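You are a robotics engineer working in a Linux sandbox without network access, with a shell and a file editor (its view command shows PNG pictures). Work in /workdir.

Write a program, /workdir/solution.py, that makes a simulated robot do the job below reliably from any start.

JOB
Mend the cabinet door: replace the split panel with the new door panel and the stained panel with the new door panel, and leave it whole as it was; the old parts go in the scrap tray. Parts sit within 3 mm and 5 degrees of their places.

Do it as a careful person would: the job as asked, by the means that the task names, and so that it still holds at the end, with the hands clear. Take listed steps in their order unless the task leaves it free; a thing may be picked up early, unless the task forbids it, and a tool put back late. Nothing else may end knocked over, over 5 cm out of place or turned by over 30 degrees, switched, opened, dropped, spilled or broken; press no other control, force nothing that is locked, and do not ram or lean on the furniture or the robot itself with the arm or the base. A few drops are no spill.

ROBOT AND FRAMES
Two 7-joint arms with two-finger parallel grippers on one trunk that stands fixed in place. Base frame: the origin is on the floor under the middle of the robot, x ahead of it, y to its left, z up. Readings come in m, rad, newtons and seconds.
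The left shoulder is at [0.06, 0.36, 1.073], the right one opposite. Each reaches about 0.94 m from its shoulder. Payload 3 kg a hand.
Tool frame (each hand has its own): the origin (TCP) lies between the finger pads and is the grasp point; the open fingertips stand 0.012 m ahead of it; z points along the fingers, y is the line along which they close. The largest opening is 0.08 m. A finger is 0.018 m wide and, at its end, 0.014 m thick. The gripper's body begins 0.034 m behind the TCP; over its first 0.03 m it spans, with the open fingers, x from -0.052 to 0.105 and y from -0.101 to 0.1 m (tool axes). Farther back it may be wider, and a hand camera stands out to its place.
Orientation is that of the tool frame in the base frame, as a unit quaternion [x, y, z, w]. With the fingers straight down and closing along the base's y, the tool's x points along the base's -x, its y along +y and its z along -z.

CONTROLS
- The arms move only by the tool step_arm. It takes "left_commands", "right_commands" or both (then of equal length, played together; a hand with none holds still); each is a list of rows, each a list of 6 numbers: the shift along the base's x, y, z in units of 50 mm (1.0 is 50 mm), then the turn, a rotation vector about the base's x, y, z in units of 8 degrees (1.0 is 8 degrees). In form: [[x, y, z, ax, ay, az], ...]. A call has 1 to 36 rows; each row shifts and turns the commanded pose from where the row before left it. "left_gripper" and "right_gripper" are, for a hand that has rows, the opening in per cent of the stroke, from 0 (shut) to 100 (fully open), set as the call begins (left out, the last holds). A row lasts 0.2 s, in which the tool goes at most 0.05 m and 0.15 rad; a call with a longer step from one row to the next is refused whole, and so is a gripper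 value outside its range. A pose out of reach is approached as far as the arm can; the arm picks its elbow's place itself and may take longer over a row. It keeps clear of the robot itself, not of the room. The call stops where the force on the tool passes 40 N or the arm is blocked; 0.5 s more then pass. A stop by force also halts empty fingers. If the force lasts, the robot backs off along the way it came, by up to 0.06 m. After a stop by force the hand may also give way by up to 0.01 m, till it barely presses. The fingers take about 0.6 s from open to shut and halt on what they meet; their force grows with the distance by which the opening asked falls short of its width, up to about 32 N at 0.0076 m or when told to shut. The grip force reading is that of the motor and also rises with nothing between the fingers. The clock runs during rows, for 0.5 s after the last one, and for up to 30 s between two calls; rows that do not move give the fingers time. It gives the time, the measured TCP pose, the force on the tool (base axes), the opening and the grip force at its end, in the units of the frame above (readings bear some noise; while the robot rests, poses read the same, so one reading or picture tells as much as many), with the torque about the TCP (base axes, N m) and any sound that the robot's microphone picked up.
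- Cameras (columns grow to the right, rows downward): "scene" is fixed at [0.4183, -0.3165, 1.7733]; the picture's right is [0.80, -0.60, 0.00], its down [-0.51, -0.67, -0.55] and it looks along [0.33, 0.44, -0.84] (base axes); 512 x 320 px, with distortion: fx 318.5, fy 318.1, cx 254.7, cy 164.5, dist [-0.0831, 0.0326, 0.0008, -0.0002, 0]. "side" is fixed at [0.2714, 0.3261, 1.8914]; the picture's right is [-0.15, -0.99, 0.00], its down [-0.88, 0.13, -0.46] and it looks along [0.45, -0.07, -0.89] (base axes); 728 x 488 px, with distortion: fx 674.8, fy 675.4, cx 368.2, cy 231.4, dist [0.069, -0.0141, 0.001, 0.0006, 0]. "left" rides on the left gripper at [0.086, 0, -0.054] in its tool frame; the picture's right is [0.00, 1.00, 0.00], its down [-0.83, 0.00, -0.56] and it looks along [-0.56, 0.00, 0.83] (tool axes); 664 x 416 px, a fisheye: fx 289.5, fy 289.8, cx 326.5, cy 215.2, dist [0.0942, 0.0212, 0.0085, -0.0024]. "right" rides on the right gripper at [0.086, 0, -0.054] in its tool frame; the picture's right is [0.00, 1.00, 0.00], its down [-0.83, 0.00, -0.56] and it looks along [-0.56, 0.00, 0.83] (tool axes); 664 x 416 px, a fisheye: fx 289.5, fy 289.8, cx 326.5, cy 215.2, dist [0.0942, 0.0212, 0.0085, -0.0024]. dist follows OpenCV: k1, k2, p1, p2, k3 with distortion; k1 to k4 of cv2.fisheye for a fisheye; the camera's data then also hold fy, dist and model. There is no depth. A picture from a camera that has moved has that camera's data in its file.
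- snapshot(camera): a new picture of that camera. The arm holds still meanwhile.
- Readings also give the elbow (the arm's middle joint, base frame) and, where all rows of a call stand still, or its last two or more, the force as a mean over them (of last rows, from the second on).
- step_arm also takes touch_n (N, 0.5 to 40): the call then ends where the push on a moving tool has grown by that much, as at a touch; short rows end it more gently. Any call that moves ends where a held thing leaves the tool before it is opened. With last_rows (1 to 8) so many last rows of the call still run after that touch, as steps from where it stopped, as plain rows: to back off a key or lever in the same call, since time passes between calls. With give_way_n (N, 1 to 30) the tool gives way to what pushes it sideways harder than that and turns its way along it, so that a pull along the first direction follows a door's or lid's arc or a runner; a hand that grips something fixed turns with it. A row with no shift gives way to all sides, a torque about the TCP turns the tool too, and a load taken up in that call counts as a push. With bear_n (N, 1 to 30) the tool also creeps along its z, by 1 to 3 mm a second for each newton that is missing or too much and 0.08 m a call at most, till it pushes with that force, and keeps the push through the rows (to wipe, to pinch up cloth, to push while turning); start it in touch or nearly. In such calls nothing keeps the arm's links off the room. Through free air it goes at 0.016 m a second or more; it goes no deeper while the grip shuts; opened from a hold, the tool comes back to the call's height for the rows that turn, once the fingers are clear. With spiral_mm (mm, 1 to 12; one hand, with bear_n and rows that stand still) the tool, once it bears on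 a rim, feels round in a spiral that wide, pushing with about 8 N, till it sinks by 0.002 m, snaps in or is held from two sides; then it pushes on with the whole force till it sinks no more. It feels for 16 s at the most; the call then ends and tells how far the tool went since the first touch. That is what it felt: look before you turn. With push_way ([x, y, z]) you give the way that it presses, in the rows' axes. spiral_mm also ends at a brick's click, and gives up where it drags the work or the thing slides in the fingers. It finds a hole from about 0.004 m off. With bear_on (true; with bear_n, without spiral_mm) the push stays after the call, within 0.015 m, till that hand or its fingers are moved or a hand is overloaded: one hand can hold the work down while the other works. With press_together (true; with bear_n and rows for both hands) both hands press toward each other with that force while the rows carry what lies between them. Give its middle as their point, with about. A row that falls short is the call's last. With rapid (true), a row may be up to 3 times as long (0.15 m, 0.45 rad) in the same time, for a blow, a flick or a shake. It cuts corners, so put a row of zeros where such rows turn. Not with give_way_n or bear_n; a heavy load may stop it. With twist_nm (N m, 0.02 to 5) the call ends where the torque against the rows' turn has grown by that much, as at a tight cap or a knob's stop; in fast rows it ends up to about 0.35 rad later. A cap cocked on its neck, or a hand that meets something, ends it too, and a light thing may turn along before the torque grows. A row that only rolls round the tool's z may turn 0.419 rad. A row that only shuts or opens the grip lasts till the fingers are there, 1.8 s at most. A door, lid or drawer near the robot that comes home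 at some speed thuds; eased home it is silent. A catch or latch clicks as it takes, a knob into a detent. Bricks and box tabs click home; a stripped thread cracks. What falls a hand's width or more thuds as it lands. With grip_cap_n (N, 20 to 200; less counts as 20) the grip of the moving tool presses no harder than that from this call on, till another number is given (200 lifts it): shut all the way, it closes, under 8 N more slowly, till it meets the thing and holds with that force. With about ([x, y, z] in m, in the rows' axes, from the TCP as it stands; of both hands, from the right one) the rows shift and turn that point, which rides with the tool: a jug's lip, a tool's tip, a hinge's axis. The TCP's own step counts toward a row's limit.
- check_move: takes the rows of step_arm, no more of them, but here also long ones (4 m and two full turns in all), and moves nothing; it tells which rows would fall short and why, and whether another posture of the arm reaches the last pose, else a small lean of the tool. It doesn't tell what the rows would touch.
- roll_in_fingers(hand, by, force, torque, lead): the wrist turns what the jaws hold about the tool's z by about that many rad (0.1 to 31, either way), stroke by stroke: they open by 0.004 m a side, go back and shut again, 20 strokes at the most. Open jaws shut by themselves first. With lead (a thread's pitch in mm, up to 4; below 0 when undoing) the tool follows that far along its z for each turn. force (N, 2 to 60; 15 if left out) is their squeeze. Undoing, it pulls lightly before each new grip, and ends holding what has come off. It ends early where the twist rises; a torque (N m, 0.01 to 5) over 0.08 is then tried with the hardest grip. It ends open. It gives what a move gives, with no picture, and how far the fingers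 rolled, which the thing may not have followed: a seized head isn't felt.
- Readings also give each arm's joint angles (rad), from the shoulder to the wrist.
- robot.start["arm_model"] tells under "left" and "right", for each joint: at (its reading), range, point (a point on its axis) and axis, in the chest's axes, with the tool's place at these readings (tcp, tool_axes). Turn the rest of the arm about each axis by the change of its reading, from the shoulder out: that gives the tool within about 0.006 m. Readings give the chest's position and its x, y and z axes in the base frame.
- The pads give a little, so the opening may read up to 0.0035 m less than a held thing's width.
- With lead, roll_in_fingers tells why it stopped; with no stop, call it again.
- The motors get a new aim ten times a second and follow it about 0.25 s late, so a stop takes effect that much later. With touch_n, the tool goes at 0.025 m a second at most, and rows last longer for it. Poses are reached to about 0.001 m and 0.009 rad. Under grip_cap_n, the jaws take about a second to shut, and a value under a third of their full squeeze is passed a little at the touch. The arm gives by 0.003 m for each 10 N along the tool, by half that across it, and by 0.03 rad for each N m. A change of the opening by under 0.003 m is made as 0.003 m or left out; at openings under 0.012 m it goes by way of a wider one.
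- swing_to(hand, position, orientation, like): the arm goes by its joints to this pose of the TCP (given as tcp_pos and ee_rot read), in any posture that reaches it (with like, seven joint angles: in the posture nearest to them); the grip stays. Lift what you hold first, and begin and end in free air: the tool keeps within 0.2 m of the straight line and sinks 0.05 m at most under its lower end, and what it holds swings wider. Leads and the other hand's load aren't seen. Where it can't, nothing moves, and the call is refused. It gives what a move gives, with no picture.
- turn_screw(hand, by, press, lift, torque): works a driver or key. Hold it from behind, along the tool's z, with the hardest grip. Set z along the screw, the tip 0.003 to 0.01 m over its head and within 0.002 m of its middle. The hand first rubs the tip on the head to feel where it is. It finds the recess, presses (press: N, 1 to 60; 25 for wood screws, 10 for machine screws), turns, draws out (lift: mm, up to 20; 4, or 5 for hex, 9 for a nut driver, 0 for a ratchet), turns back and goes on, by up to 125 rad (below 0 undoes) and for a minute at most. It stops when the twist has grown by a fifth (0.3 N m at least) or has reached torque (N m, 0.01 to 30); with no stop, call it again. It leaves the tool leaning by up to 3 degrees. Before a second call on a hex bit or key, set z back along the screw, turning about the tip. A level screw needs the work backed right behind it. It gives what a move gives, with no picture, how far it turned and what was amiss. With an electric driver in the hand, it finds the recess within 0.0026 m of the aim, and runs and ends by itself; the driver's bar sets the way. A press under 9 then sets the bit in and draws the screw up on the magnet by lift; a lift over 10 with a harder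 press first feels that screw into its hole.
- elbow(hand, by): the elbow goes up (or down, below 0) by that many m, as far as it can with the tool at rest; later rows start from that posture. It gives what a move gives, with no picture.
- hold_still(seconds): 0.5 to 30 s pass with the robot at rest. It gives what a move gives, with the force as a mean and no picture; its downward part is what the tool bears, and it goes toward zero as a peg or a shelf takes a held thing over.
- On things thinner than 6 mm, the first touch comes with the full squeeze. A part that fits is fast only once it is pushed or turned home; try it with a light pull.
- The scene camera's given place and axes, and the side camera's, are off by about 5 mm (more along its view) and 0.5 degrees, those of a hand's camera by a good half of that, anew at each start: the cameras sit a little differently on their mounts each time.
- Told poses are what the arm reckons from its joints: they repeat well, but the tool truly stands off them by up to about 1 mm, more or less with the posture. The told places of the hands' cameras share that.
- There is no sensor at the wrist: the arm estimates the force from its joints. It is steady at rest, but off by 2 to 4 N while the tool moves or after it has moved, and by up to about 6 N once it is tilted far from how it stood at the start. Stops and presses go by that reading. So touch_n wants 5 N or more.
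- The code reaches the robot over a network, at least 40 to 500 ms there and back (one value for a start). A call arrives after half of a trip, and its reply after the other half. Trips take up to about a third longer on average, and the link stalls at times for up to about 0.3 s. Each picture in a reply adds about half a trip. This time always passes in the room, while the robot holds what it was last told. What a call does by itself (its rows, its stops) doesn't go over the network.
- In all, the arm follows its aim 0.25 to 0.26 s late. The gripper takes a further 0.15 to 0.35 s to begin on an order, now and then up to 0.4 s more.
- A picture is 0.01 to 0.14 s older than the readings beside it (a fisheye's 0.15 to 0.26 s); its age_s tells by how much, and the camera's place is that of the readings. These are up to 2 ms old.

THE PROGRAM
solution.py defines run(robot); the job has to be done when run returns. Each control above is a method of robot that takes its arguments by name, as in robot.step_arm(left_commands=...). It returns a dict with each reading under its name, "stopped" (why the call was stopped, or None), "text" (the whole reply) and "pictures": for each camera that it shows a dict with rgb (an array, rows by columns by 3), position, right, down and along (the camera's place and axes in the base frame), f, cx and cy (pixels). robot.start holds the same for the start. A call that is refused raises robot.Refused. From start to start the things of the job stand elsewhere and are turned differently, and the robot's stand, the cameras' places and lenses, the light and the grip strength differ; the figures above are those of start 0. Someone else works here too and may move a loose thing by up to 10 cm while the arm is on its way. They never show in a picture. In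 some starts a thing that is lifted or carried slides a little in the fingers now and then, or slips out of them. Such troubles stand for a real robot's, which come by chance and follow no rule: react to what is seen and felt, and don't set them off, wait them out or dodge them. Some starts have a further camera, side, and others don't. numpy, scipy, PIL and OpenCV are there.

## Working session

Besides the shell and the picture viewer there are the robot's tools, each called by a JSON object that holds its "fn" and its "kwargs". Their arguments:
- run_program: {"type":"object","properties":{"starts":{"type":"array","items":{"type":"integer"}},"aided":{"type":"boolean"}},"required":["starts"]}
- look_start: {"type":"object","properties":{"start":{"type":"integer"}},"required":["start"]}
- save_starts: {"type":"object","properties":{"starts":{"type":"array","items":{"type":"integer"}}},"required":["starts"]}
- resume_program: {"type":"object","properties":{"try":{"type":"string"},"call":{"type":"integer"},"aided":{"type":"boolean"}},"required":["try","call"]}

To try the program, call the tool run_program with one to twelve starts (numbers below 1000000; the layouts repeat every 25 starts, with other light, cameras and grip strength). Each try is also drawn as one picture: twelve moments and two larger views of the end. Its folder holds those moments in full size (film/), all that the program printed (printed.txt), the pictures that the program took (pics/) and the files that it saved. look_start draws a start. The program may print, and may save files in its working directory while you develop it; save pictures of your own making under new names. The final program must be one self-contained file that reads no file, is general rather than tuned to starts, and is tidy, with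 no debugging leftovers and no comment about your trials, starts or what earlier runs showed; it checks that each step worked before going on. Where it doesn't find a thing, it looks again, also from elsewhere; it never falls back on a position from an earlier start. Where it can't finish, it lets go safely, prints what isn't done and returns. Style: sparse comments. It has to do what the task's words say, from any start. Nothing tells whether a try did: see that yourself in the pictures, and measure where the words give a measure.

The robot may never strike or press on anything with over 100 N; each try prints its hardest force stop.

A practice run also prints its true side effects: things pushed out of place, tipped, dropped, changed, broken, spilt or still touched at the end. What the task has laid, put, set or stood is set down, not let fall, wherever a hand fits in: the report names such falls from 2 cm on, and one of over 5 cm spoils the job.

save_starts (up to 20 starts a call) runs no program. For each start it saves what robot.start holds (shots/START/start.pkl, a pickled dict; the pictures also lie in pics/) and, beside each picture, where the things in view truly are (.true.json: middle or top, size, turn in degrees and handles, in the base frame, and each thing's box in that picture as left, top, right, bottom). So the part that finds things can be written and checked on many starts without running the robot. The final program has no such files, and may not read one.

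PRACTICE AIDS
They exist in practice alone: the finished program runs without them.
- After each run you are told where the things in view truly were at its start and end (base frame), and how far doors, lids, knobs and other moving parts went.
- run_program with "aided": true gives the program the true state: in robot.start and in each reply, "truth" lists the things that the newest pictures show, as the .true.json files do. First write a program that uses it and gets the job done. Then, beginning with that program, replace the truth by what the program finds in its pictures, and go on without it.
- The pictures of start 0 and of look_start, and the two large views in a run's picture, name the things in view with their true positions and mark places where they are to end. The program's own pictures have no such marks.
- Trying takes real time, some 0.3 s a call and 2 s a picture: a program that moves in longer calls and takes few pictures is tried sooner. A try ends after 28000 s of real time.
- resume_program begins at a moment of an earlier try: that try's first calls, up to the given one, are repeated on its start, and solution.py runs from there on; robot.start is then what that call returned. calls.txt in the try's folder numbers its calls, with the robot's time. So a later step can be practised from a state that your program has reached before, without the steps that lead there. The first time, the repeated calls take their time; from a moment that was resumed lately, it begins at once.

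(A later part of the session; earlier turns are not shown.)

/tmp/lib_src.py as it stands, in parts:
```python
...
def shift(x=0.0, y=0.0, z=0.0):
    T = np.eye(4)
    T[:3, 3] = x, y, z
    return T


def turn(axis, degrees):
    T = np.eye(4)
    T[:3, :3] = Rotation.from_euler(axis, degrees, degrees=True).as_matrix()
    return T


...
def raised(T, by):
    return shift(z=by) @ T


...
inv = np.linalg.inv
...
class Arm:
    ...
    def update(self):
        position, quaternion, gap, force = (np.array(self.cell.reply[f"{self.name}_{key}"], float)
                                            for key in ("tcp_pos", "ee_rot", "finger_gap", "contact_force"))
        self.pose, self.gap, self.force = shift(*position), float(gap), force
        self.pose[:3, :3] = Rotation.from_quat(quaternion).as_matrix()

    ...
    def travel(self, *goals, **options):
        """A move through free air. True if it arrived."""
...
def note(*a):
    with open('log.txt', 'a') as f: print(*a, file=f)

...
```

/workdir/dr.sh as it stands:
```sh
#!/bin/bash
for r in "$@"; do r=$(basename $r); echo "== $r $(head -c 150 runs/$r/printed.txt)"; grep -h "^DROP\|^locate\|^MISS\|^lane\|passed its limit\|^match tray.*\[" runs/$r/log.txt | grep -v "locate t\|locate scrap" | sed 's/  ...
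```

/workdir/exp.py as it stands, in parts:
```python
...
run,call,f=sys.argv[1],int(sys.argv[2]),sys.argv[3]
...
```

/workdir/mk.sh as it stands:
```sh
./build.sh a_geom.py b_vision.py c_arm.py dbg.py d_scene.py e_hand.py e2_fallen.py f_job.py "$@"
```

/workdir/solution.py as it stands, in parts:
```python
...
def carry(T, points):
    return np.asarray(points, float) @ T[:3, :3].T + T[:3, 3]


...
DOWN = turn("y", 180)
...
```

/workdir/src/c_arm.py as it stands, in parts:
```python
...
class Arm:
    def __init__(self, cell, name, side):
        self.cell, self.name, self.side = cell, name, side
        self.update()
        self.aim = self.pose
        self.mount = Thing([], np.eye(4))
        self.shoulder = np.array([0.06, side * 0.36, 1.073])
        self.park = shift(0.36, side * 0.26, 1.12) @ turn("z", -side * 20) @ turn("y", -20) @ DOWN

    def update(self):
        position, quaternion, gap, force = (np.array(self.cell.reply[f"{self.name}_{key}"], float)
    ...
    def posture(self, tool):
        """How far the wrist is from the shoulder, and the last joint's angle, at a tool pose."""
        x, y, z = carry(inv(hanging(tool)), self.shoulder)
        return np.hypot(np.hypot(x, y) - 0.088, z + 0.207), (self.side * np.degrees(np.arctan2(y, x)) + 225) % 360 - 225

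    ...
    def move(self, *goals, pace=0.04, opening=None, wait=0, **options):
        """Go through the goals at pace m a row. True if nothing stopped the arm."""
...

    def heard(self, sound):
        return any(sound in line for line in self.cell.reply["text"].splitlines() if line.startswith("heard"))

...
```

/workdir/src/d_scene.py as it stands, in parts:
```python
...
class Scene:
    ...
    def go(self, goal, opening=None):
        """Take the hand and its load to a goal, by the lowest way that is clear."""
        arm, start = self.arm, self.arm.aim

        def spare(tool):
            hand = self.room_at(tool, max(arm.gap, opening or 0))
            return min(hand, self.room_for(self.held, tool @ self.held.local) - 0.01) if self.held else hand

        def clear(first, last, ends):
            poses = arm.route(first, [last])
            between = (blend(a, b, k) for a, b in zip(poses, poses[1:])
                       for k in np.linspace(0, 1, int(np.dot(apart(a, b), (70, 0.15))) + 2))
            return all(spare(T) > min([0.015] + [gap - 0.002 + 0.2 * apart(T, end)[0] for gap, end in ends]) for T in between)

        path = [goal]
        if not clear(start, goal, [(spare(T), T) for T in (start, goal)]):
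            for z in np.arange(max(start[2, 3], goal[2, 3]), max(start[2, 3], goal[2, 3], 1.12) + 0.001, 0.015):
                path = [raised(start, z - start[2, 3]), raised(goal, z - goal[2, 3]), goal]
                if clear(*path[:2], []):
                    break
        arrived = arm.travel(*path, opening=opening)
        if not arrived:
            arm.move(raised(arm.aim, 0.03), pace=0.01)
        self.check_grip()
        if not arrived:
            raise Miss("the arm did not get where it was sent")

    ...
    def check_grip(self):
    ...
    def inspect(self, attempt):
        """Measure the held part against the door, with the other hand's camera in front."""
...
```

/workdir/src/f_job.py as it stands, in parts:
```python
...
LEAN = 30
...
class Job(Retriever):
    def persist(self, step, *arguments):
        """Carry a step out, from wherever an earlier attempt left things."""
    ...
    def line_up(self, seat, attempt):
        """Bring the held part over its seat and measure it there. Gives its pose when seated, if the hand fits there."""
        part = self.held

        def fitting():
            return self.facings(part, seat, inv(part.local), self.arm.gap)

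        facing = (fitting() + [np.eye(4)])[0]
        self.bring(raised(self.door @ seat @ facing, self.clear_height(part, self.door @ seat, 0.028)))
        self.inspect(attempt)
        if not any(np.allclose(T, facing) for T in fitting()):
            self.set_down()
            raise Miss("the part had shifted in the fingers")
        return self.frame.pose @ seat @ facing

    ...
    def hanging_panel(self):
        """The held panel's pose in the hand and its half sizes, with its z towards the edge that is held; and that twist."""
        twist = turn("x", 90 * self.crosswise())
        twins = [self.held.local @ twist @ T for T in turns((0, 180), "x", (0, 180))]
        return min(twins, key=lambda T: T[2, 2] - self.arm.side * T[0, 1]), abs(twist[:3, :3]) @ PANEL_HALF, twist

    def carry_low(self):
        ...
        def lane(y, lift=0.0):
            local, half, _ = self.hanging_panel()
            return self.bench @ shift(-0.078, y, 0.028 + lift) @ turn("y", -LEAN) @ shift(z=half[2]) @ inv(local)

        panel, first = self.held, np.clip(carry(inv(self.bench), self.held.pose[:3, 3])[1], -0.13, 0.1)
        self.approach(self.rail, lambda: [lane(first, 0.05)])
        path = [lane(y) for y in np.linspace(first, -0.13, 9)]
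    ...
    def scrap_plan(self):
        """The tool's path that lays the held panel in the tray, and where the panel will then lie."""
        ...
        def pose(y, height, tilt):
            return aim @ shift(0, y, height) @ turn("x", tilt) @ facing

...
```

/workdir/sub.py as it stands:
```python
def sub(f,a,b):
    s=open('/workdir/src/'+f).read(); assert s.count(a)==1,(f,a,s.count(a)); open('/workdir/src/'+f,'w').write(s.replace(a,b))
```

```bash
cd /workdir; cat > jl.py <<'E'
import pickle,sys
def load(run):
    L=[]
    with open(f'runs/{run}/log.pkl','rb') as f:
        while True:
            try: L.append(pickle.load(f))
            except EOFError: break
    return L
if __name__=='__main__':
    L=load(sys.argv[1]); a,b=int(sys.argv[2]),int(sys.argv[3])
    for i,e in enumerate(L,1):
        if a<=i<=b and e['control']!='snapshot' and 'right_commands' not in e['args']:
            w=[x.split(':')[0] for x in e['where'] if x not in('dropping',)][2:5]
            print(i,'<'.join(w),e['left_tcp_pos'],e['left_joint angles'], 'SHORT' if 'out of reach' in e['text'] else '')
E
for s in 3 2 6; do echo == $s; python3 jl.py 048_start$s 62 84; done
```

```text
== 3
62 pick<pick<scrap [0.7094, 0.3719, 1.0338] [-0.295, 0.353, 0.312, 1.71, -0.115, 1.096, 1.621] 
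67 go<scrap<persist [0.6399, 0.3716, 0.9127] [-0.34, 0.321, 0.326, 2.101, -0.147, 0.738, 1.646] 
68 go<approach<carry_low [0.6145, 0.3918, 1.0328] [-0.374, -0.045, 0.314, 2.309, 0.047, 0.614, -0.136] 
69 go<approach<carry_low [0.5908, 0.4107, 0.8874] [-0.501, 0.276, 0.541, 2.522, 0.759, -0.201, -2.372] 
70 go<approach<carry_low [0.591, 0.4088, 0.8873] [-0.487, 0.276, 0.531, 2.52, 0.763, -0.201, -2.368] 
72 carry_low<scrap<persist [0.5908, 0.294, 0.8372] [-0.148, 0.473, 0.483, 2.421, 0.981, -0.407, -2.368] 
73 carry_low<scrap<persist [0.5903, 0.2147, 0.8377] [0.147, 0.513, 0.38, 2.276, 1.306, -0.417, -2.517] 
74 carry_low<scrap<persist [0.5907, 0.2147, 0.8385] [0.143, 0.513, 0.386, 2.279, 1.293, -0.422, -2.506] 
75 go<carry_low<scrap [0.5898, 0.059, 0.9017] [0.634, 0.613, 0.101, 1.688, 2.36, -0.572, -3.395] 
76 go<approach<scrap [0.6038, 0.0535, 0.9215] [0.705, 0.613, -0.037, 1.595, 2.585, -0.565, -3.649] SHORT
77 go<approach<scrap [0.6154, 0.0484, 0.9185] [0.641, 0.641, 0.038, 1.553, 2.541, -0.567, -3.663] SHORT
78 go<approach<scrap [0.6266, 0.0437, 0.9164] [0.565, 0.667, 0.133, 1.525, 2.466, -0.567, -3.663] SHORT
79 approach<scrap<persist [0.626, 0.0443, 0.9258] [0.564, 0.644, 0.138, 1.539, 2.45, -0.569, -3.649] SHORT
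80 go<approach<scrap [0.6356, 0.0401, 0.9214] [0.518, 0.675, 0.192, 1.504, 2.416, -0.567, -3.663] SHORT
81 go<approach<scrap [0.6415, 0.0369, 0.9197] [0.504, 0.689, 0.211, 1.491, 2.388, -0.56, -3.663] SHORT
82 go<approach<scrap [0.6465, 0.0345, 0.919] [0.457, 0.71, 0.274, 1.47, 2.344, -0.576, -3.663] SHORT
83 approach<scrap<persist [0.6459, 0.0356, 0.9278] [0.461, 0.684, 0.269, 1.494, 2.334, -0.565, -3.646] SHORT
84 go<approach<scrap [0.651, 0.0329, 0.9247] [0.431, 0.709, 0.311, 1.468, 2.313, -0.574, -3.663] SHORT
== 2
62 pick<pick<scrap [0.7088, 0.3712, 1.032] [-0.401, 0.368, 0.438, 1.712, -0.173, 1.101, 1.658] 
67 go<scrap<persist [0.639, 0.3711, 0.9123] [-0.463, 0.337, 0.454, 2.101, -0.216, 0.747, 1.696] 
68 go<approach<carry_low [0.6137, 0.3913, 1.0322] [-0.503, -0.049, 0.442, 2.311, 0.059, 0.613, -0.141] 
69 go<approach<carry_low [0.5908, 0.4101, 0.8859] [-0.473, 0.267, 0.482, 2.546, 0.571, -0.199, -2.194] 
70 go<approach<carry_low [0.5916, 0.4084, 0.8857] [-0.48, 0.274, 0.49, 2.546, 0.564, -0.211, -2.196] 
72 carry_low<scrap<persist [0.5912, 0.3715, 0.8354] [-0.361, 0.438, 0.454, 2.513, 0.578, -0.354, -2.166] 
73 carry_low<scrap<persist [0.591, 0.2935, 0.8352] [-0.065, 0.452, 0.375, 2.45, 0.85, -0.374, -2.224] 
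74 carry_low<scrap<persist [0.5911, 0.2932, 0.836] [-0.073, 0.452, 0.384, 2.454, 0.841, -0.382, -2.217] 
75 go<carry_low<scrap [0.5899, 0.0596, 0.8996] [1.585, 0.651, -0.946, 2.231, 0.827, 0.171, -1.518] 
76 go<approach<scrap [0.7315, -0.0266, 0.9053] [1.143, 0.89, -0.709, 1.592, 0.791, 0.407, -1.744] 
78 persist<p<mend [0.7319, -0.0256, 0.8699] [1.093, 0.934, -0.637, 1.58, 0.81, 0.339, -1.77] 
79 persist<p<mend [0.7317, -0.0258, 0.8704] [1.094, 0.934, -0.637, 1.581, 0.81, 0.339, -1.772] 
80 persist<p<mend [0.7317, -0.0257, 0.8703] [1.094, 0.934, -0.637, 1.581, 0.81, 0.339, -1.772] 
81 persist<p<mend [0.7317, -0.0257, 0.8703] [1.094, 0.934, -0.637, 1.581, 0.81, 0.339, -1.772] 
82 persist<p<mend [0.6925, -0.0131, 0.7894] [1.07, 0.984, -0.555, 1.635, 0.84, 0.339, -1.799] 
83 scrap<persist<p [0.6925, -0.0139, 0.8789] [1.166, 0.829, -0.684, 1.709, 0.75, 0.456, -1.74] 
== 6
62 pick<pick<scrap [0.7091, 0.3722, 1.0336] [-0.288, 0.351, 0.307, 1.71, -0.117, 1.098, 1.623] 
67 go<scrap<persist [0.6388, 0.3724, 0.9129] [-0.346, 0.319, 0.332, 2.103, -0.152, 0.74, 1.651] 
68 go<approach<carry_low [0.6152, 0.3924, 1.0325] [-0.377, -0.045, 0.318, 2.313, 0.04, 0.6, -0.127] 
69 go<approach<carry_low [0.593, 0.411, 0.8868] [-0.464, 0.274, 0.49, 2.525, 0.684, -0.195, -2.293] 
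70 go<approach<carry_low [0.5921, 0.4098, 0.8865] [-0.449, 0.274, 0.48, 2.529, 0.686, -0.208, -2.293] 
72 carry_low<scrap<persist [0.5924, 0.4093, 0.8619] [-0.503, 0.367, 0.527, 2.519, 0.635, -0.286, -2.279] 
73 carry_low<scrap<persist [0.592, 0.3999, 0.8367] [-0.476, 0.45, 0.52, 2.503, 0.616, -0.354, -2.265] 
74 carry_low<scrap<persist [0.5915, 0.3986, 0.8369] [-0.478, 0.45, 0.524, 2.505, 0.614, -0.36, -2.264] 
75 go<carry_low<scrap [0.5923, 0.0606, 0.9009] [1.48, 0.564, -0.871, 2.262, 0.497, 0.122, -1.269] 
76 go<approach<scrap [0.6979, -0.0034, 0.9077] [1.365, 0.942, -0.941, 1.695, 0.508, 0.541, -0.895] 
78 persist<p<mend [0.6989, -0.0041, 0.8734] [1.339, 1.002, -0.902, 1.677, 0.55, 0.499, -0.901] 
79 scrap<persist<p [0.6977, -0.0049, 0.9224] [1.381, 0.929, -0.963, 1.691, 0.492, 0.564, -0.89] 
80 go<approach<scrap [0.6979, -0.0042, 0.9068] [1.365, 0.948, -0.941, 1.691, 0.499, 0.541, -0.887] 
82 persist<p<mend [0.7009, -0.0043, 0.8722] [1.33, 1.007, -0.899, 1.667, 0.548, 0.503, -0.906] 
83 persist<p<mend [0.701, -0.0044, 0.8724] [1.33, 1.007, -0.901, 1.667, 0.548, 0.501, -0.906] 
84 persist<p<mend [0.701, -0.0044, 0.8723] [1.33, 1.007, -0.901, 1.667, 0.548, 0.501, -0.906] 
```

```bash
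cd /workdir; cat exp.py off.py; ls ex; python3 jl.py 047_start37 0 30 | cut -c1-140
```

```text
"exp.py RUN CALL file : solution.py = the library + the belief at that call + the experiment's body(job)"
import sys,subprocess; from off import *
run,call,f=sys.argv[1],int(sys.argv[2]),sys.argv[3]
S=state(run,call); subprocess.run('./mk.sh',shell=True)
open('solution.py','a').write('\nSTATE = %r\n'%S+'''
def run(robot):
    J = Job(robot)
    A=[J.frame,J.rail,*J.pegs,*J.panels,J.tray,J.stand,*J.spares]
    get=lambda i: None if i is None else J.arm if i=='arm' else A[i]
    for t,(l,b) in zip(A,STATE['things']): t.local,t.base=np.array(l),get(b)
    J.door=np.array(STATE['door']); J.held=get(STATE['held']); J.things=[J.things[1]]+[t for t,k in zip(A,STATE['known']) if k]; J.held_gap=STATE['gap']
    for a,m in zip((J.arm,J.eye),STATE['mounts']): a.mount.pose=np.array(m)
    body(J)
'''+open(f).read())
"offline helpers: load the src parts, rebuild Views from logs, overlay"
import pickle, numpy as np, cv2, os
import tools
from tools import save, grid
def lib(*parts):
    g={}
    src=''.join(open('/workdir/src/'+p).read() for p in parts)
    open('/tmp/lib_src.py','w').write(src)
    exec(compile(src,'/tmp/lib_src.py','exec'),g); return g
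def log(run):
    out=[]
    with open(f'/workdir/runs/{run}/log.pkl','rb') as f:
        while True:
            try: out.append(pickle.load(f))
            except EOFError: return out
class Fake:
    def __init__(s,start): s.start=start
def views(G,run,L=None,use_mounts=False):
    L=L or log(run); cell=G['Cell'](Fake(L[0])); V=[]
    for i,e in enumerate(L):
        if e['control']=='snapshot':
            cell.reply=e; arm=getattr(cell,e['args']['camera']); other=cell.right if arm is cell.left else cell.left; cell.left.update(); cell.right.update(); v=G["View"](e["pictures"][arm.name],arm.mount,arm.gap,G["hand_things"](other.pose,other.gap)); v.n=i+1; v.arm=arm.name; v.tcp=arm.pose; v.gap=arm.gap; v.where=e['where']; v.truth=e.get('truth')
            if use_mounts: v.mount=G['Thing']([],e['mounts'][arm.name=='right'])
            V.append(v)
    return cell,V
def true_scene(G,s):
    T=tools.truth(s%25); sh,turn=G['shift'],G['turn']; Th=G['Thing']
    g=lambda n:[t for t in T if t['name']==n]
    D=sh(0.71,g('door rail')[0]['centre'][1],0.842)
    return D,T
def overlay(G,v,things,scene=(),z=2,crop=None,flip=True,gam=0.8,borders=0):
    im=np.ascontiguousarray((255*np.clip(v.picture['rgb']/255.,0,1)**gam).astype(np.uint8))
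    x0,y0,x1,y1=crop or (0,0,im.shape[1],im.shape[0])
    x0,y0=max(int(x0),0),max(int(y0),0); x1,y1=int(x1),int(y1)
    im=np.pad(im,((0,600),(0,600),(0,0)))[y0:y1,x0:x1]
    im=cv2.resize(im,None,fx=z,fy=z,interpolation=cv2.INTER_CUBIC)
    cols=[(255,255,0),(0,255,255),(255,0,255),(0,0,255),(255,128,0),(0,255,0)]
    for k,t in enumerate(things):
        p,n=v.outline(t,list(scene))
        if not len(p): continue
        at=v.project(G['carry'](t.pose,p))
        for q in at: cv2.circle(im,tuple(int(round(c*16)) for c in ((q-[x0,y0]+.5)*z-.5)),16,cols[k%6],-1,cv2.LINE_AA,4)
        if borders:
            o,f=v.borders(at,n,t.solids[0].colour,borders)
            for q in (at+o[:,None]*n)[f]: cv2.circle(im,tuple(int(round(c*16)) for c in ((q-[x0,y0]+.5)*z-.5)),12,(255,0,0),-1,cv2.LINE_AA,4)
    return np.ascontiguousarray(im[::-1,::-1]) if flip else im
def truth_things(G,s):
    T=tools.truth(s%25); sh,turn,Th=G['shift'],G['turn'],G['Thing']
    g=lambda n:[t for t in T if t['name']==n]
    D=sh(0.71,g('door rail')[0]['centre'][1],0.842)
    new=[t for t in g('door panel') if t['centre'][2]<0.82]
    c=np.mean([t['centre'] for t in new],0)
    S=sh(c[0],c[1],0.74)@turn('z',new[0]['yaw']+90)
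    t=g('scrap tray inside')[0]; Y=sh(t['top'][0],t['top'][1],0.74)@turn('z',t['yaw']+90)
    W=dict(frame=Th(G['FRAME'],D),jig=Th(G['JIG'],D),rail=Th(G['RAIL'],D@G['RAIL_SEAT']),stand=Th(G['STAND'],S),tray=Th(G['TRAY'],Y))
    for i,p in enumerate(G['PANEL_SEATS']): W['p%d'%i]=Th(G['PANEL'],D@p)
    for i,p in enumerate(G['PEG_SEATS']): W['g%d'%i]=Th(G['PEG'],D@p)
    for i,p in enumerate(G['STAND_SEATS']): W['n%d'%i]=Th(G['PANEL'],S@p)
    return W
def zoom(G,v,P,things,scene=(),r=66,size=450,borders=0):
    c=np.clip(v.project(np.asarray(P,float)).round(),r,[664-r,416-r])
    im=overlay(G,v,things,scene,z=size/(2*r),crop=(c[0]-r,c[1]-r,c[0]+r,c[1]+r),borders=borders)[:size,:size]
    return np.pad(im,((0,size-im.shape[0]),(0,size-im.shape[1]),(0,0)))
ALL=('a_geom.py','b_vision.py','c_arm.py','dbg.py','d_scene.py','e_hand.py','e2_fallen.py','f_job.py')
def job(s,G=None):
    G=G or lib(*ALL); G['note']=lambda *a: None
    J=G['Job'](Fake(tools.start(s%25))); W=truth_things(G,s)
    J.door=J.frame.pose=W['frame'].pose; J.tray.pose=W['tray'].pose; J.stand.pose=W['stand'].pose
    J.things+=[J.tray,J.stand]+J.spares
    return G,J
class Stop(Exception): pass
class Replay:
    "feeds the logged replies back, whatever is asked; stops at call `upto` or when the kind of call differs"
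    class Refused(Exception): pass
    def __init__(s,run,upto=10**6):
        s.L=log(run); s.n=0; s.upto=upto; s.start=tools.start(int(run.split('start')[1])%25)
    def _next(s,c):
        if s.n>=min(len(s.L),s.upto): raise Stop(s.n)
        if s.L[s.n]['control']!=c:
            if c=='step_arm': return s.L[s.n-1]
            s.n+=1; return s._next(c)
        s.n+=1; return s.L[s.n-1]
    def step_arm(s,**a): return s._next('step_arm')
    def snapshot(s,**a): return s._next('snapshot')
def replay(run,upto=10**6,hooks={},own=True,notes=None):
    "own: use the run's own solution.py. hooks: {method: f(G,J,R,orig,*args)}"
    if own:
        G={}; src=open(f'/workdir/runs/{run}/solution.py').read(); exec(compile(src,f'/workdir/runs/{run}/solution.py','exec'),G)
    else: G=lib(*ALL)
    if '_call' in G: G['Cell'].call=G['_call']
    R=Replay(run,upto); G['note']=(lambda *a: print('#%d'%R.n,*a)) if notes else (lambda *a: None)
    J=G['Job'](R)
    for k,f in hooks.items():
        setattr(J,k,(lambda f,o: lambda *a,**kw: f(G,J,R,o,*a,**kw))(f,getattr(J,k)))
    try: J.mend()
    except (Stop,G['Trouble']) as e: print('replay ended',repr(e))
    return G,J,R
def state(run,call):
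    "the program's belief right after the given call (just before the next one), as a literal"
    G,J,R=replay(run,upto=call)
    A=[J.frame,J.rail,*J.pegs,*J.panels,J.tray,J.stand,*J.spares]
    ix=lambda b: None if b is None else 'arm' if b is J.arm else [i for i,t in enumerate(A) if t is b][0]
    return dict(things=[(t.local.tolist(),ix(t.base)) for t in A],known=[t in J.things for t in A],gap=J.held_gap,door=J.door.tolist(),held=ix(J.held),
                mounts=[a.mount.pose.tolist() for a in (J.arm,J.eye)])
def job_at(run,call,G=None):
    "a Job of the present code with the belief that an earlier run had at a call"
    S=state(run,call); G=G or lib(*ALL); G['note']=lambda *a: print(*a)
    L=log(run); J=G['Job'](Fake({**L[0],**[e for e in L[:call] if e['control']!='snapshot'][-1]}))
    A=[J.frame,J.rail,*J.pegs,*J.panels,J.tray,J.stand,*J.spares]
    get=lambda i: None if i is None else J.arm if i=='arm' else A[i]
    for t,(l,b) in zip(A,S['things']): t.local,t.base=np.array(l),get(b)
    J.door=np.array(S['door']); J.held=get(S['held']); J.things=[J.things[1]]+[t for t,k in zip(A,S['known']) if k]; J.held_gap=S['gap']
    for a,m in zip((J.arm,J.eye),S['mounts']): a.mount.pose=np.array(m)
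    return G,J
def plan_map(G,J,ways=()):
    im=np.zeros((400,900,3),np.uint8); px=lambda q:(int((1.1-q[1])*550),int((1.15-q[0])*550))
    for q in np.r_[J.clutter,J.brink]: cv2.circle(im,px(q),2,(255,255,255) if q[2]>.76 else (80,80,255),-1)
    for th,col in [(t,(255,160,0)) for t in J.things]+[(t,(0,255,0)) for t in ways]:
        for so in th.solids: cv2.polylines(im,[cv2.convexHull(np.array([px(q) for q in G['carry'](th.pose,so.corners)]))],True,col,1)
    return im
def replay_exp(run,upto=10**6,own=True,notes=True):
    "replay an exp.py run; returns (G, J)"
    src=open(f'/workdir/runs/{run}/solution.py').read(); G={}
    if own: exec(compile(src,f'/workdir/runs/{run}/solution.py','exec'),G)
    else: G=lib(*ALL); exec(src[src.index('\nSTATE = '):],G)
    G['Cell'].call=G['_call']; R=Replay(run,upto); R.start={**R.start,**R.L[0]}
    G['note']=(lambda *a: print('#%d'%R.n,*a)) if notes else (lambda *a: None)
    got=[]; body=G['body']; G['body']=lambda J:(got.append(J),body(J))
    try: G['run'](R)
    except (Stop,G['Trouble']) as e: print('replay ended',repr(e))
    return G,got[0]
def hunt_views(G,J,run,which=None):
    "the hunt's views of a run, for a Job J that holds the belief"
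    L=log(run); out=[]; last=None
    for i,e in enumerate(L):
        if e['control']!='snapshot': last=e
        elif any(w.startswith('hunt') for w in e['where']):
            J.cell.reply={**J.cell.reply,**last}; J.cell.left.update(); J.cell.right.update()
            arm=getattr(J.cell,e['args']['camera']); other=J.cell.right if arm is J.cell.left else J.cell.left
            out.append(G['View'](e['pictures'][arm.name],arm.mount,arm.gap,G['hand_things'](other.pose,other.gap)))
    return out
common.py
flat1.py
flat10.py
flat11.py
flat12.py
flat13.py
flat2.py
flat3.py
flat4.py
flat5.py
flat6.py
flat7.py
flat8.py
flat9.py
lay.py
low1.py
peg1.py
peg2.py
rec1.py
rec2.py
rec3.py
1 go<body [0.64, 0.3712, 0.9115] [0.038, 0.307, -0.059, 2.105, 0.03, 0.728, 1.532] 
2 go<body [0.618, 0.402, 1.0313] [-0.005, -0.031, -0.072, 2.304, 0.04, 0.597, -0.148] 
3 go<body [0.5964, 0.4302, 0.8896] [-0.112, 0.269, 0.157, 2.361, 1.45, -0.061, -2.993] 
4 go<body [0.5972, 0.43, 0.8399] [0.051, 0.414, -0.031, 2.204, 2.025, -0.002, -3.564] 
5  [0.5977, 0.31, 0.8404] [0.688, 0.478, -0.414, 2.199, 2.107, 0.002, -3.306] 
6 body [0.5681, 0.3103, 0.8925] [0.585, 0.26, -0.262, 2.354, 1.874, -0.113, -3.121] 
7 go<hunt<find [0.6101, 0.2898, 1.0396] [1.515, 0.663, -1.585, 2.04, 0.717, 1.218, -0.367] 
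9 go<hunt<find [0.6306, 0.1898, 1.0396] [1.513, 0.934, -1.583, 1.866, 0.953, 1.405, 0.922] 
11 go<hunt<find [0.6608, 0.3388, 1.0394] [1.133, 0.476, -1.243, 1.89, 0.503, 1.138, -1.693] 
```

```bash
cd /workdir; cat ex/low1.py | head -30; cat > ex/elb1.py <<'E'

def body(J):
    arm=J.arm
    def show(t): r=J.cell.reply; note('J',t,r['left_tcp_pos'],r['left_joint angles'],r['left_elbow'],r['clock'],'SHORT' if 'out of reach' in r['text'] else '')
    home=arm.aim
    def lane(y, lift=0.0):
        local, half, _ = J.hanging_panel()
        return J.bench @ shift(-0.078, y, 0.028 + lift) @ turn("y", -LEAN) @ shift(z=half[2]) @ inv(local)
    for by in (-0.06,-0.12,-0.2):
      try:
        J.go(shift(-0.07, 0, J.door[2, 3] + 0.072 - arm.aim[2, 3]) @ arm.aim); show('out')
        r=J.cell.call('elbow',hand='left',by=by); arm.update(); show('elbow %s'%by); note('J',[l for l in r['text'].splitlines() if 'elbow' in l])
        J.go(lane(0.1,0.05)); show('hover')
        arm.travel(lane(0.1),pace=.03); show('lane0')
        arm.travel(lane(-0.13),pace=.03); show('lane1')
        J.go(lane(-0.25,0.04)); show('exit')
        J.go(raised(J.scrap_plan()[0][0], 0.065)); show('tray')
      except Trouble as e: note('J',e)
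      J.go(home); show('home')
      r=J.cell.call('elbow',hand='left',by=0.3); arm.update(); show('elbow up')
E
python3 exp.py 030_start37 68 ex/elb1.py
```

```text
def body(J):
    p = J.held; arm = J.arm
    def corridor(y, x=-0.072, z=0.03, lean=30):
        local = min((J.held.local @ T for T in turns((0, 180), "x", (0, 180))), key=lambda T: T[2, 2] - T[0, 1])
        return J.bench @ shift(x, y, z) @ turn('y', -lean) @ shift(z=0.0545) @ inv(local)
    J.go(shift(-0.07, 0, 0.912 - arm.aim[2, 3]) @ arm.aim)
    for y0 in (0.1, 0.0, -0.08):
        try:
            J.go(raised(corridor(y0 + 0.02), 0.05))
            J.go(corridor(y0 + 0.02))
            arm.move(corridor(y0 - 0.1), opening=0.02, pace=0.03)
            note('DROP', mm(arm.pose), arm.gap)
            J.lose(p)
            arm.travel(arm.aim @ shift(z=-0.06), pace=0.02)
            J.find(p)
            note('choose', J.choose(p) is not None, mm(p.pose), 'slope', np.degrees(np.arccos(abs(p.pose[2, 0]))).round())
            J.grasp(p)
            note('joints', J.cell.reply['left_joint angles'])
            J.shove(raised(p.pose, 0.06), pace=0.006)
        except Trouble as t:
            note('TROUBLE', t, J.cell.reply['left_joint angles']); return
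replay ended Stop(68)
```

{"fn": "resume_program", "kwargs": {"try": "030_start37", "call": 68, "aided": true}}

```text
start 37: the program crashed; ended at 188 s after 16 calls; force stops 0; side effects: door split is still touched; picture: runs/049_start37/film.png
truly, at the start (base frame, m): door rail middle [0.71, 0.29, 0.911], turned -90.0 degrees; door panel middle [0.71, 0.595, 0.802], turned -112.0 degrees; door panel middle [0.766, 0.573, 0.802], turned -112.0 degrees; door panel middle [0.71, 0.189, 0.841], turned -90.0 degrees; walnut peg middle [0.7, 0.449, 0.911], turned -90.0 degrees; walnut peg middle [0.7, 0.131, 0.911], turned -90.0 degrees; split panel middle [0.71, 0.391, 0.841], turned -90.0 degrees; stained panel middle [0.71, 0.29, 0.841], turned -90.0 degrees; scrap tray inside top [0.739, -0.066, 0.746], turned -80.0 degrees; scrap tray middle [0.739, -0.066, 0.757], turned -80.0 degrees
truly, at the end (base frame, m): door rail middle [0.587, 0.289, 0.761], turned -90.0 degrees; door panel middle [0.71, 0.595, 0.802], turned -112.0 degrees; door panel middle [0.766, 0.573, 0.802], turned -112.0 degrees; door panel middle [0.71, 0.188, 0.841], turned -90.0 degrees; walnut peg middle [0.631, 0.406, 0.747], turned -90.0 degrees; walnut peg middle [0.631, 0.172, 0.747], turned -90.0 degrees; split panel middle [0.611, 0.2, 0.986], turned 100.0 degrees; stained panel middle [0.71, 0.289, 0.841], turned -90.0 degrees; scrap tray inside top [0.739, -0.066, 0.746], turned -80.0 degrees; panelled door frame middle [0.71, 0.289, 0.842], turned -90.0 degrees; scrap tray middle [0.739, -0.066, 0.757], turned -80.0 degrees
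Traceback (most recent call last):
  File "solution.py", line 1762, in run
    body(J)
    ~~~~^^^
  File "solution.py", line 1781, in body
    J.go(home); show('home')
    ~~~~^^^^^^
  File "solution.py", line 774, in go
    raise Miss("the arm did not get where it was sent")
<run_path>.Miss: the arm did not get where it was sent
```

```bash
cd /workdir; grep '^J' runs/049_start37/log.txt | cut -c1-250; python3 jl.py 049_start37 0 30 | cut -c1-140
```

```text
J out [0.6401, 0.3715, 0.9132] [0.038, 0.304, -0.059, 2.103, 0.03, 0.733, 1.532] [0.2331, 0.358, 1.3499] 156.9 
J elbow -0.06 [0.6403, 0.3711, 0.9133] [1.082, 0.726, -1.196, 2.046, 0.843, 0.976, 1.009] [0.2371, 0.1913, 1.2889] 159.4 
J ['left_elbow: [0.2371, 0.1913, 1.2889]', 'right_elbow: [-0.1511, -0.452, 1.3049]']
J hover [0.591, 0.4097, 0.8879] [2.763, -0.244, -2.878, 2.585, -0.033, -0.201, -1.67] [0.2108, 0.3971, 1.36] 169.5 
J lane0 [0.5919, 0.4099, 0.838] [2.737, -0.414, -2.798, 2.541, 0.239, -0.326, -1.934] [0.253, 0.4119, 1.331] 171.5 
J lane1 [0.5925, 0.2306, 0.8401] [2.857, -0.634, -2.346, 2.255, 1.316, -0.572, -2.71] [0.3012, 0.369, 1.293] 176.5 SHORT
J the arm did not get where it was sent
1 go<body [0.6401, 0.3715, 0.9132] [0.038, 0.304, -0.059, 2.103, 0.03, 0.733, 1.532] 
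2  [0.6403, 0.3711, 0.9133] [1.082, 0.726, -1.196, 2.046, 0.843, 0.976, 1.009] 
3 go<body [0.6153, 0.3908, 1.0333] [1.728, 0.195, -1.798, 2.302, 0.351, 0.634, -0.342] 
4 go<body [0.591, 0.4097, 0.8879] [2.763, -0.244, -2.878, 2.585, -0.033, -0.201, -1.67] 
5 body [0.5919, 0.4099, 0.838] [2.737, -0.414, -2.798, 2.541, 0.239, -0.326, -1.934] 
6 body [0.5922, 0.2441, 0.8386] [2.861, -0.621, -2.374, 2.279, 1.276, -0.578, -2.676] SHORT
7 body [0.5927, 0.2369, 0.8399] [2.868, -0.621, -2.368, 2.269, 1.293, -0.567, -2.688] SHORT
8 body [0.5925, 0.2306, 0.8401] [2.857, -0.634, -2.346, 2.255, 1.316, -0.572, -2.71] SHORT
9 go<body [0.5922, 0.2131, 0.8784] [2.864, -0.564, -2.297, 2.192, 1.553, -0.565, -2.915] SHORT
10 go<body [0.5916, 0.2083, 0.8793] [2.868, -0.565, -2.292, 2.196, 1.543, -0.567, -2.894] SHORT
11 go<body [0.5909, 0.2052, 0.8796] [2.868, -0.572, -2.285, 2.18, 1.574, -0.571, -2.925] SHORT
12 body [0.5908, 0.2049, 0.9094] [2.822, -0.525, -2.229, 2.135, 1.745, -0.581, -3.096] 
13 go<body [0.5905, 0.2066, 0.9881] [2.855, -0.349, -2.313, 1.979, 2.269, -0.579, -3.599] SHORT
14 go<body [0.5937, 0.2132, 0.9882] [2.836, -0.353, -2.313, 1.969, 2.295, -0.579, -3.536] SHORT
15 go<body [0.596, 0.2209, 0.9897] [2.822, -0.351, -2.318, 1.963, 2.311, -0.578, -3.464] SHORT
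16 body [0.5948, 0.2217, 1.0074] [2.854, -0.302, -2.382, 1.934, 2.449, -0.574, -3.594] SHORT
```

```bash
cd /workdir; N=6 ./dr.sh runs/048_start1 runs/048_start4 runs/048_start5 runs/048_start7 runs/048_start0; N=4 ./dr.sh runs/046_*; cat pv.py | head -30
```

```text
== 048_start1 Not done: scrap the split panel, because a fallen part is out of reach.
DROP scrap the split panel [0.5907, 0.4087, 0.8869] 0.0
MISS scrap a part slipped out of the fingers
locate pale 3 0.91 [638.1 268.8 768.9 -53.3 88.2 76.3]
== 048_start4 Not done: scrap the split panel, because a fallen part is out of reach.
DROP scrap the split panel [0.639, 0.3232, 1.0476] 0.0
MISS scrap a part slipped out of the fingers
locate pale 3 0.86 [646. 361.1 772.9 161.8 3. -77.3]
locate drag left 33 2 [ 18. 0. -13.7 49.6 0. -173. ] [646. 361.1 739. 0. 0. 1.8] [646. 346.1 739. 0. 0. 1.8]
locate pale 3 0.85 [ 645.6 358.9 772.8 -161.8 -1. 78.7]
locate drag left 33 3 [ -0. 0. -10.5 -0. -0. -180. ] [645.6 358.9 739. 0. 0. 0.2] [630.6 328.9 739. 0. 0. 0.2]
== 048_start5 Not done: scrap the split panel, because a fallen part is out of reach.
DROP scrap the split panel [0.6396, 0.3721, 0.914] 0.0
MISS scrap a part slipped out of the fingers
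locate pale 3 0.85 [619.2 429. 766.7 -46.2 96.9 97.6]
== 048_start7 Not done: scrap the split panel, because a fallen part is out of reach.
DROP scrap the split panel [0.6393, 0.3715, 0.9136] 0.0
MISS scrap a part slipped out of the fingers
locate pale 3 0.86 [ 634.5 429.7 768.6 -156.7 0.2 86.6]
locate drag left 26 22 [ -0. 0. -10.5 0. 0. 0. ] [634.5 429.7 739.5 0. 0. -1. ] [619.5 114.7 739.5 0. 0. 14. ]
locate pale 3 0.94 [ 634.9 366.8 772.2 -122. -21.1 101.1]
== 048_start0 
DROP scrap the split panel [0.6394, 0.3714, 0.9134] 0.0
MISS scrap a part slipped out of the fingers
locate pale 3 0.97 [ 597. 377.4 777.6 75.8 30.2 -144.6]
locate hook [573.7 364.5 795. 97.9 137.8 43.3]
MISS scrap a leaning panel did not come up
locate hook [574. 364.4 795.1 98.1 137.7 43.3]
== 046_start0 Not done: scrap the split panel, because a fallen part is out of reach.
DROP scrap the split panel [0.6438, -0.0158, 0.8987] 0.0
MISS scrap a part slipped out of the fingers
locate pale 3 0.89 [893.7 75.2 745.4 -6. 92.9 6. ]
== 046_start1 
DROP scrap the split panel [0.6772, 0.1589, 1.0487] 0.0
MISS scrap a part slipped out of the fingers
locate pale 3 0.68 [ 732.7 -155.7 744.3 13.3 89.2 -13.7]
== 046_start2 
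DROP scrap the split panel [0.6438, -0.0263, 0.8969] 0.0
MISS scrap a part slipped out of the fingers
locate pale 3 0.87 [745.1 -9.9 765.3 -23.1 70.6 31.3]
== 046_start3 Not done: scrap the split panel, because a fallen part is out of reach.
DROP scrap the split panel [0.685, 0.2218, 1.0477] 0.0
MISS scrap a part slipped out of the fingers
locate pale 3 0.92 [ 908.7 184.1 745.7 -110.2 29. 115.4]
== 046_start4 
DROP scrap the split panel [0.7097, 0.3226, 1.0338] 0.0
MISS scrap a part slipped out of the fingers
locate pale 3 0.9 [710.4 341.1 838.9 -0.2 -0.2 -0.2]
match tray 0.92 [ -1.7 -3.8 -10.3 -2. -0.1 -2.5]
== 046_start5 Not done: scrap the split panel, because a fallen part is out of reach.
DROP scrap the split panel [0.665, 0.1023, 1.0484] 0.0
MISS scrap a part slipped out of the fingers
locate pale 3 0.87 [626.7 151.7 762.6 81.5 44.8 -43. ]
== 046_start6 Not done: scrap the split panel, because a fallen part is out of reach.
DROP scrap the split panel [0.6539, 0.0472, 1.0484] 0.0
MISS scrap a part slipped out of the fingers
locate pale 3 0.94 [604.9 200.1 748.5 -66.2 70.5 50. ]
== 046_start7 Not done: scrap the split panel, because a fallen part is out of reach.
DROP scrap the split panel [0.6943, 0.2771, 1.0492] 0.0
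MISS scrap a part slipped out of the fingers
locate pale 3 0.84 [644.1 344.7 762.3 -90.4 31.2 60.8]
"pv.py RUN x0 y0 x1 y1 zoom cols [first last]: crops of all snapshots of the last run (rotated 180)"
import sys,os; from off import *
run=sys.argv[1]; run=sorted(os.listdir('runs'))[-1] if run=='-' else run
x0,y0,x1,y1=map(int,sys.argv[2:6]); z=float(sys.argv[6]); n=int(sys.argv[7])
ims=[]
for e in log(run):
    if e['control']=='snapshot':
        im=list(e['pictures'].values())[0]['rgb'][y0:y1,x0:x1][::-1,::-1]
        ims.append(cv2.resize((255*(im/255.)**.7).astype(np.uint8),None,fx=z,fy=z,interpolation=cv2.INTER_CUBIC))
if len(sys.argv)>8: ims=ims[int(sys.argv[8]):int(sys.argv[9])]
save('a',grid(ims,n)); print(len(ims))
```

```bash
cd /workdir
python3 - <<'E'
from sub import sub
sub('f_job.py','''            return self.bench @ shift(-0.078, y, 0.028 + lift) @ turn("y", -LEAN) @ shift(z=half[2]) @ inv(local)

        panel, first = self.held, np.clip(carry(inv(self.bench), self.held.pose[:3, 3])[1], -0.13, 0.1)
''','''            return self.bench @ shift(-0.092, y, 0.026 + lift) @ turn("y", -13) @ shift(z=half[2]) @ inv(local)

        panel, first = self.held, np.clip(carry(inv(self.bench), self.held.pose[:3, 3])[1], -0.13, 0.03)
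''')
sub('f_job.py','''            self.inspect(attempt)
            self.go(shift(-0.07, 0, self.door[2, 3] + 0.072 - self.arm.aim[2, 3]) @ self.arm.aim)
''','''            self.inspect(attempt)
''')
sub('c_arm.py','''        self.park = shift(0.36, side * 0.26, 1.12) @ turn("z", -side * 20) @ turn("y", -20) @ DOWN
''','''        self.park = shift(0.36, side * 0.26, 1.12) @ turn("z", -side * 20) @ turn("y", -20) @ DOWN
        self.usual_joints = list(cell.reply[f"{name}_joint angles"])
''')
sub('c_arm.py','''    def heard(self, sound):
''','''    def back_off(self):
        """Leave a place where the arm was held up. If a joint's stop held it, swing back to the usual posture."""
        cramped = "at its end" in self.cell.reply["text"]
        self.move(raised(self.aim, 0.03), pace=0.01)
        if cramped:
            for way in (min(0, 0.45 - self.aim[0, 3]), 0, 0.05), (0, 0, max(0, 1.05 - self.aim[2, 3])):
                self.move(shift(*way) @ self.pose, pace=0.005, touch_n=10)
                self.aim = self.pose
        if cramped and self.pose[2, 3] > 1.0:
            self.cell.call("swing_to", hand=self.name, position=self.park[:3, 3].tolist(), like=self.usual_joints,
                           orientation=Rotation.from_matrix(self.park[:3, :3]).as_quat().tolist())
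            self.update()
            self.aim = self.pose

    def heard(self, sound):
''')
sub('d_scene.py','''            arm.move(raised(arm.aim, 0.03), pace=0.01)
        self.check_grip()
''','''            arm.back_off()
        self.check_grip()
''')
E
cat > ex/unt.py <<'E'

def body(J):
    J.arm.usual_joints=[-0.202, -0.332, 0.023, 2.414, 0.009, 1.058, -0.185]
    J.persist(J.scrap, 0)
E
python3 - <<'E'
import re
s=open('/workdir/exp.py').read()
print('z_drop' in open('/workdir/runs/048_start3/solution.py').read(), '_Done' in open('/workdir/runs/048_start3/solution.py').read())
E
python3 exp.py 048_start3 75 ex/unt.py; tail -22 solution.py | cut -c1-200
```

```text
False True
replay ended Stop(75)
        except Trouble as trouble:
            self.stand_down()
            print(f"Stopped because {trouble}. Not done: {', '.join(step[0] for step in steps)}.")


def run(robot):
    Job(robot).mend()

STATE = {'things': [([[0.9999950666801551, 0.0031409304227727128, 3.422617461335564e-05, 0.7101274317461468], [-0.0031409304212355947, 0.9999950672658736, -9.866172283925341e-08, 0.28992381322364563],

def run(robot):
    J = Job(robot)
    A=[J.frame,J.rail,*J.pegs,*J.panels,J.tray,J.stand,*J.spares]
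    get=lambda i: None if i is None else J.arm if i=='arm' else A[i]
    for t,(l,b) in zip(A,STATE['things']): t.local,t.base=np.array(l),get(b)
    J.door=np.array(STATE['door']); J.held=get(STATE['held']); J.things=[J.things[1]]+[t for t,k in zip(A,STATE['known']) if k]; J.held_gap=STATE['gap']
    for a,m in zip((J.arm,J.eye),STATE['mounts']): a.mount.pose=np.array(m)
    body(J)

def body(J):
    J.arm.usual_joints=[-0.202, -0.332, 0.023, 2.414, 0.009, 1.058, -0.185]
    J.persist(J.scrap, 0)
```

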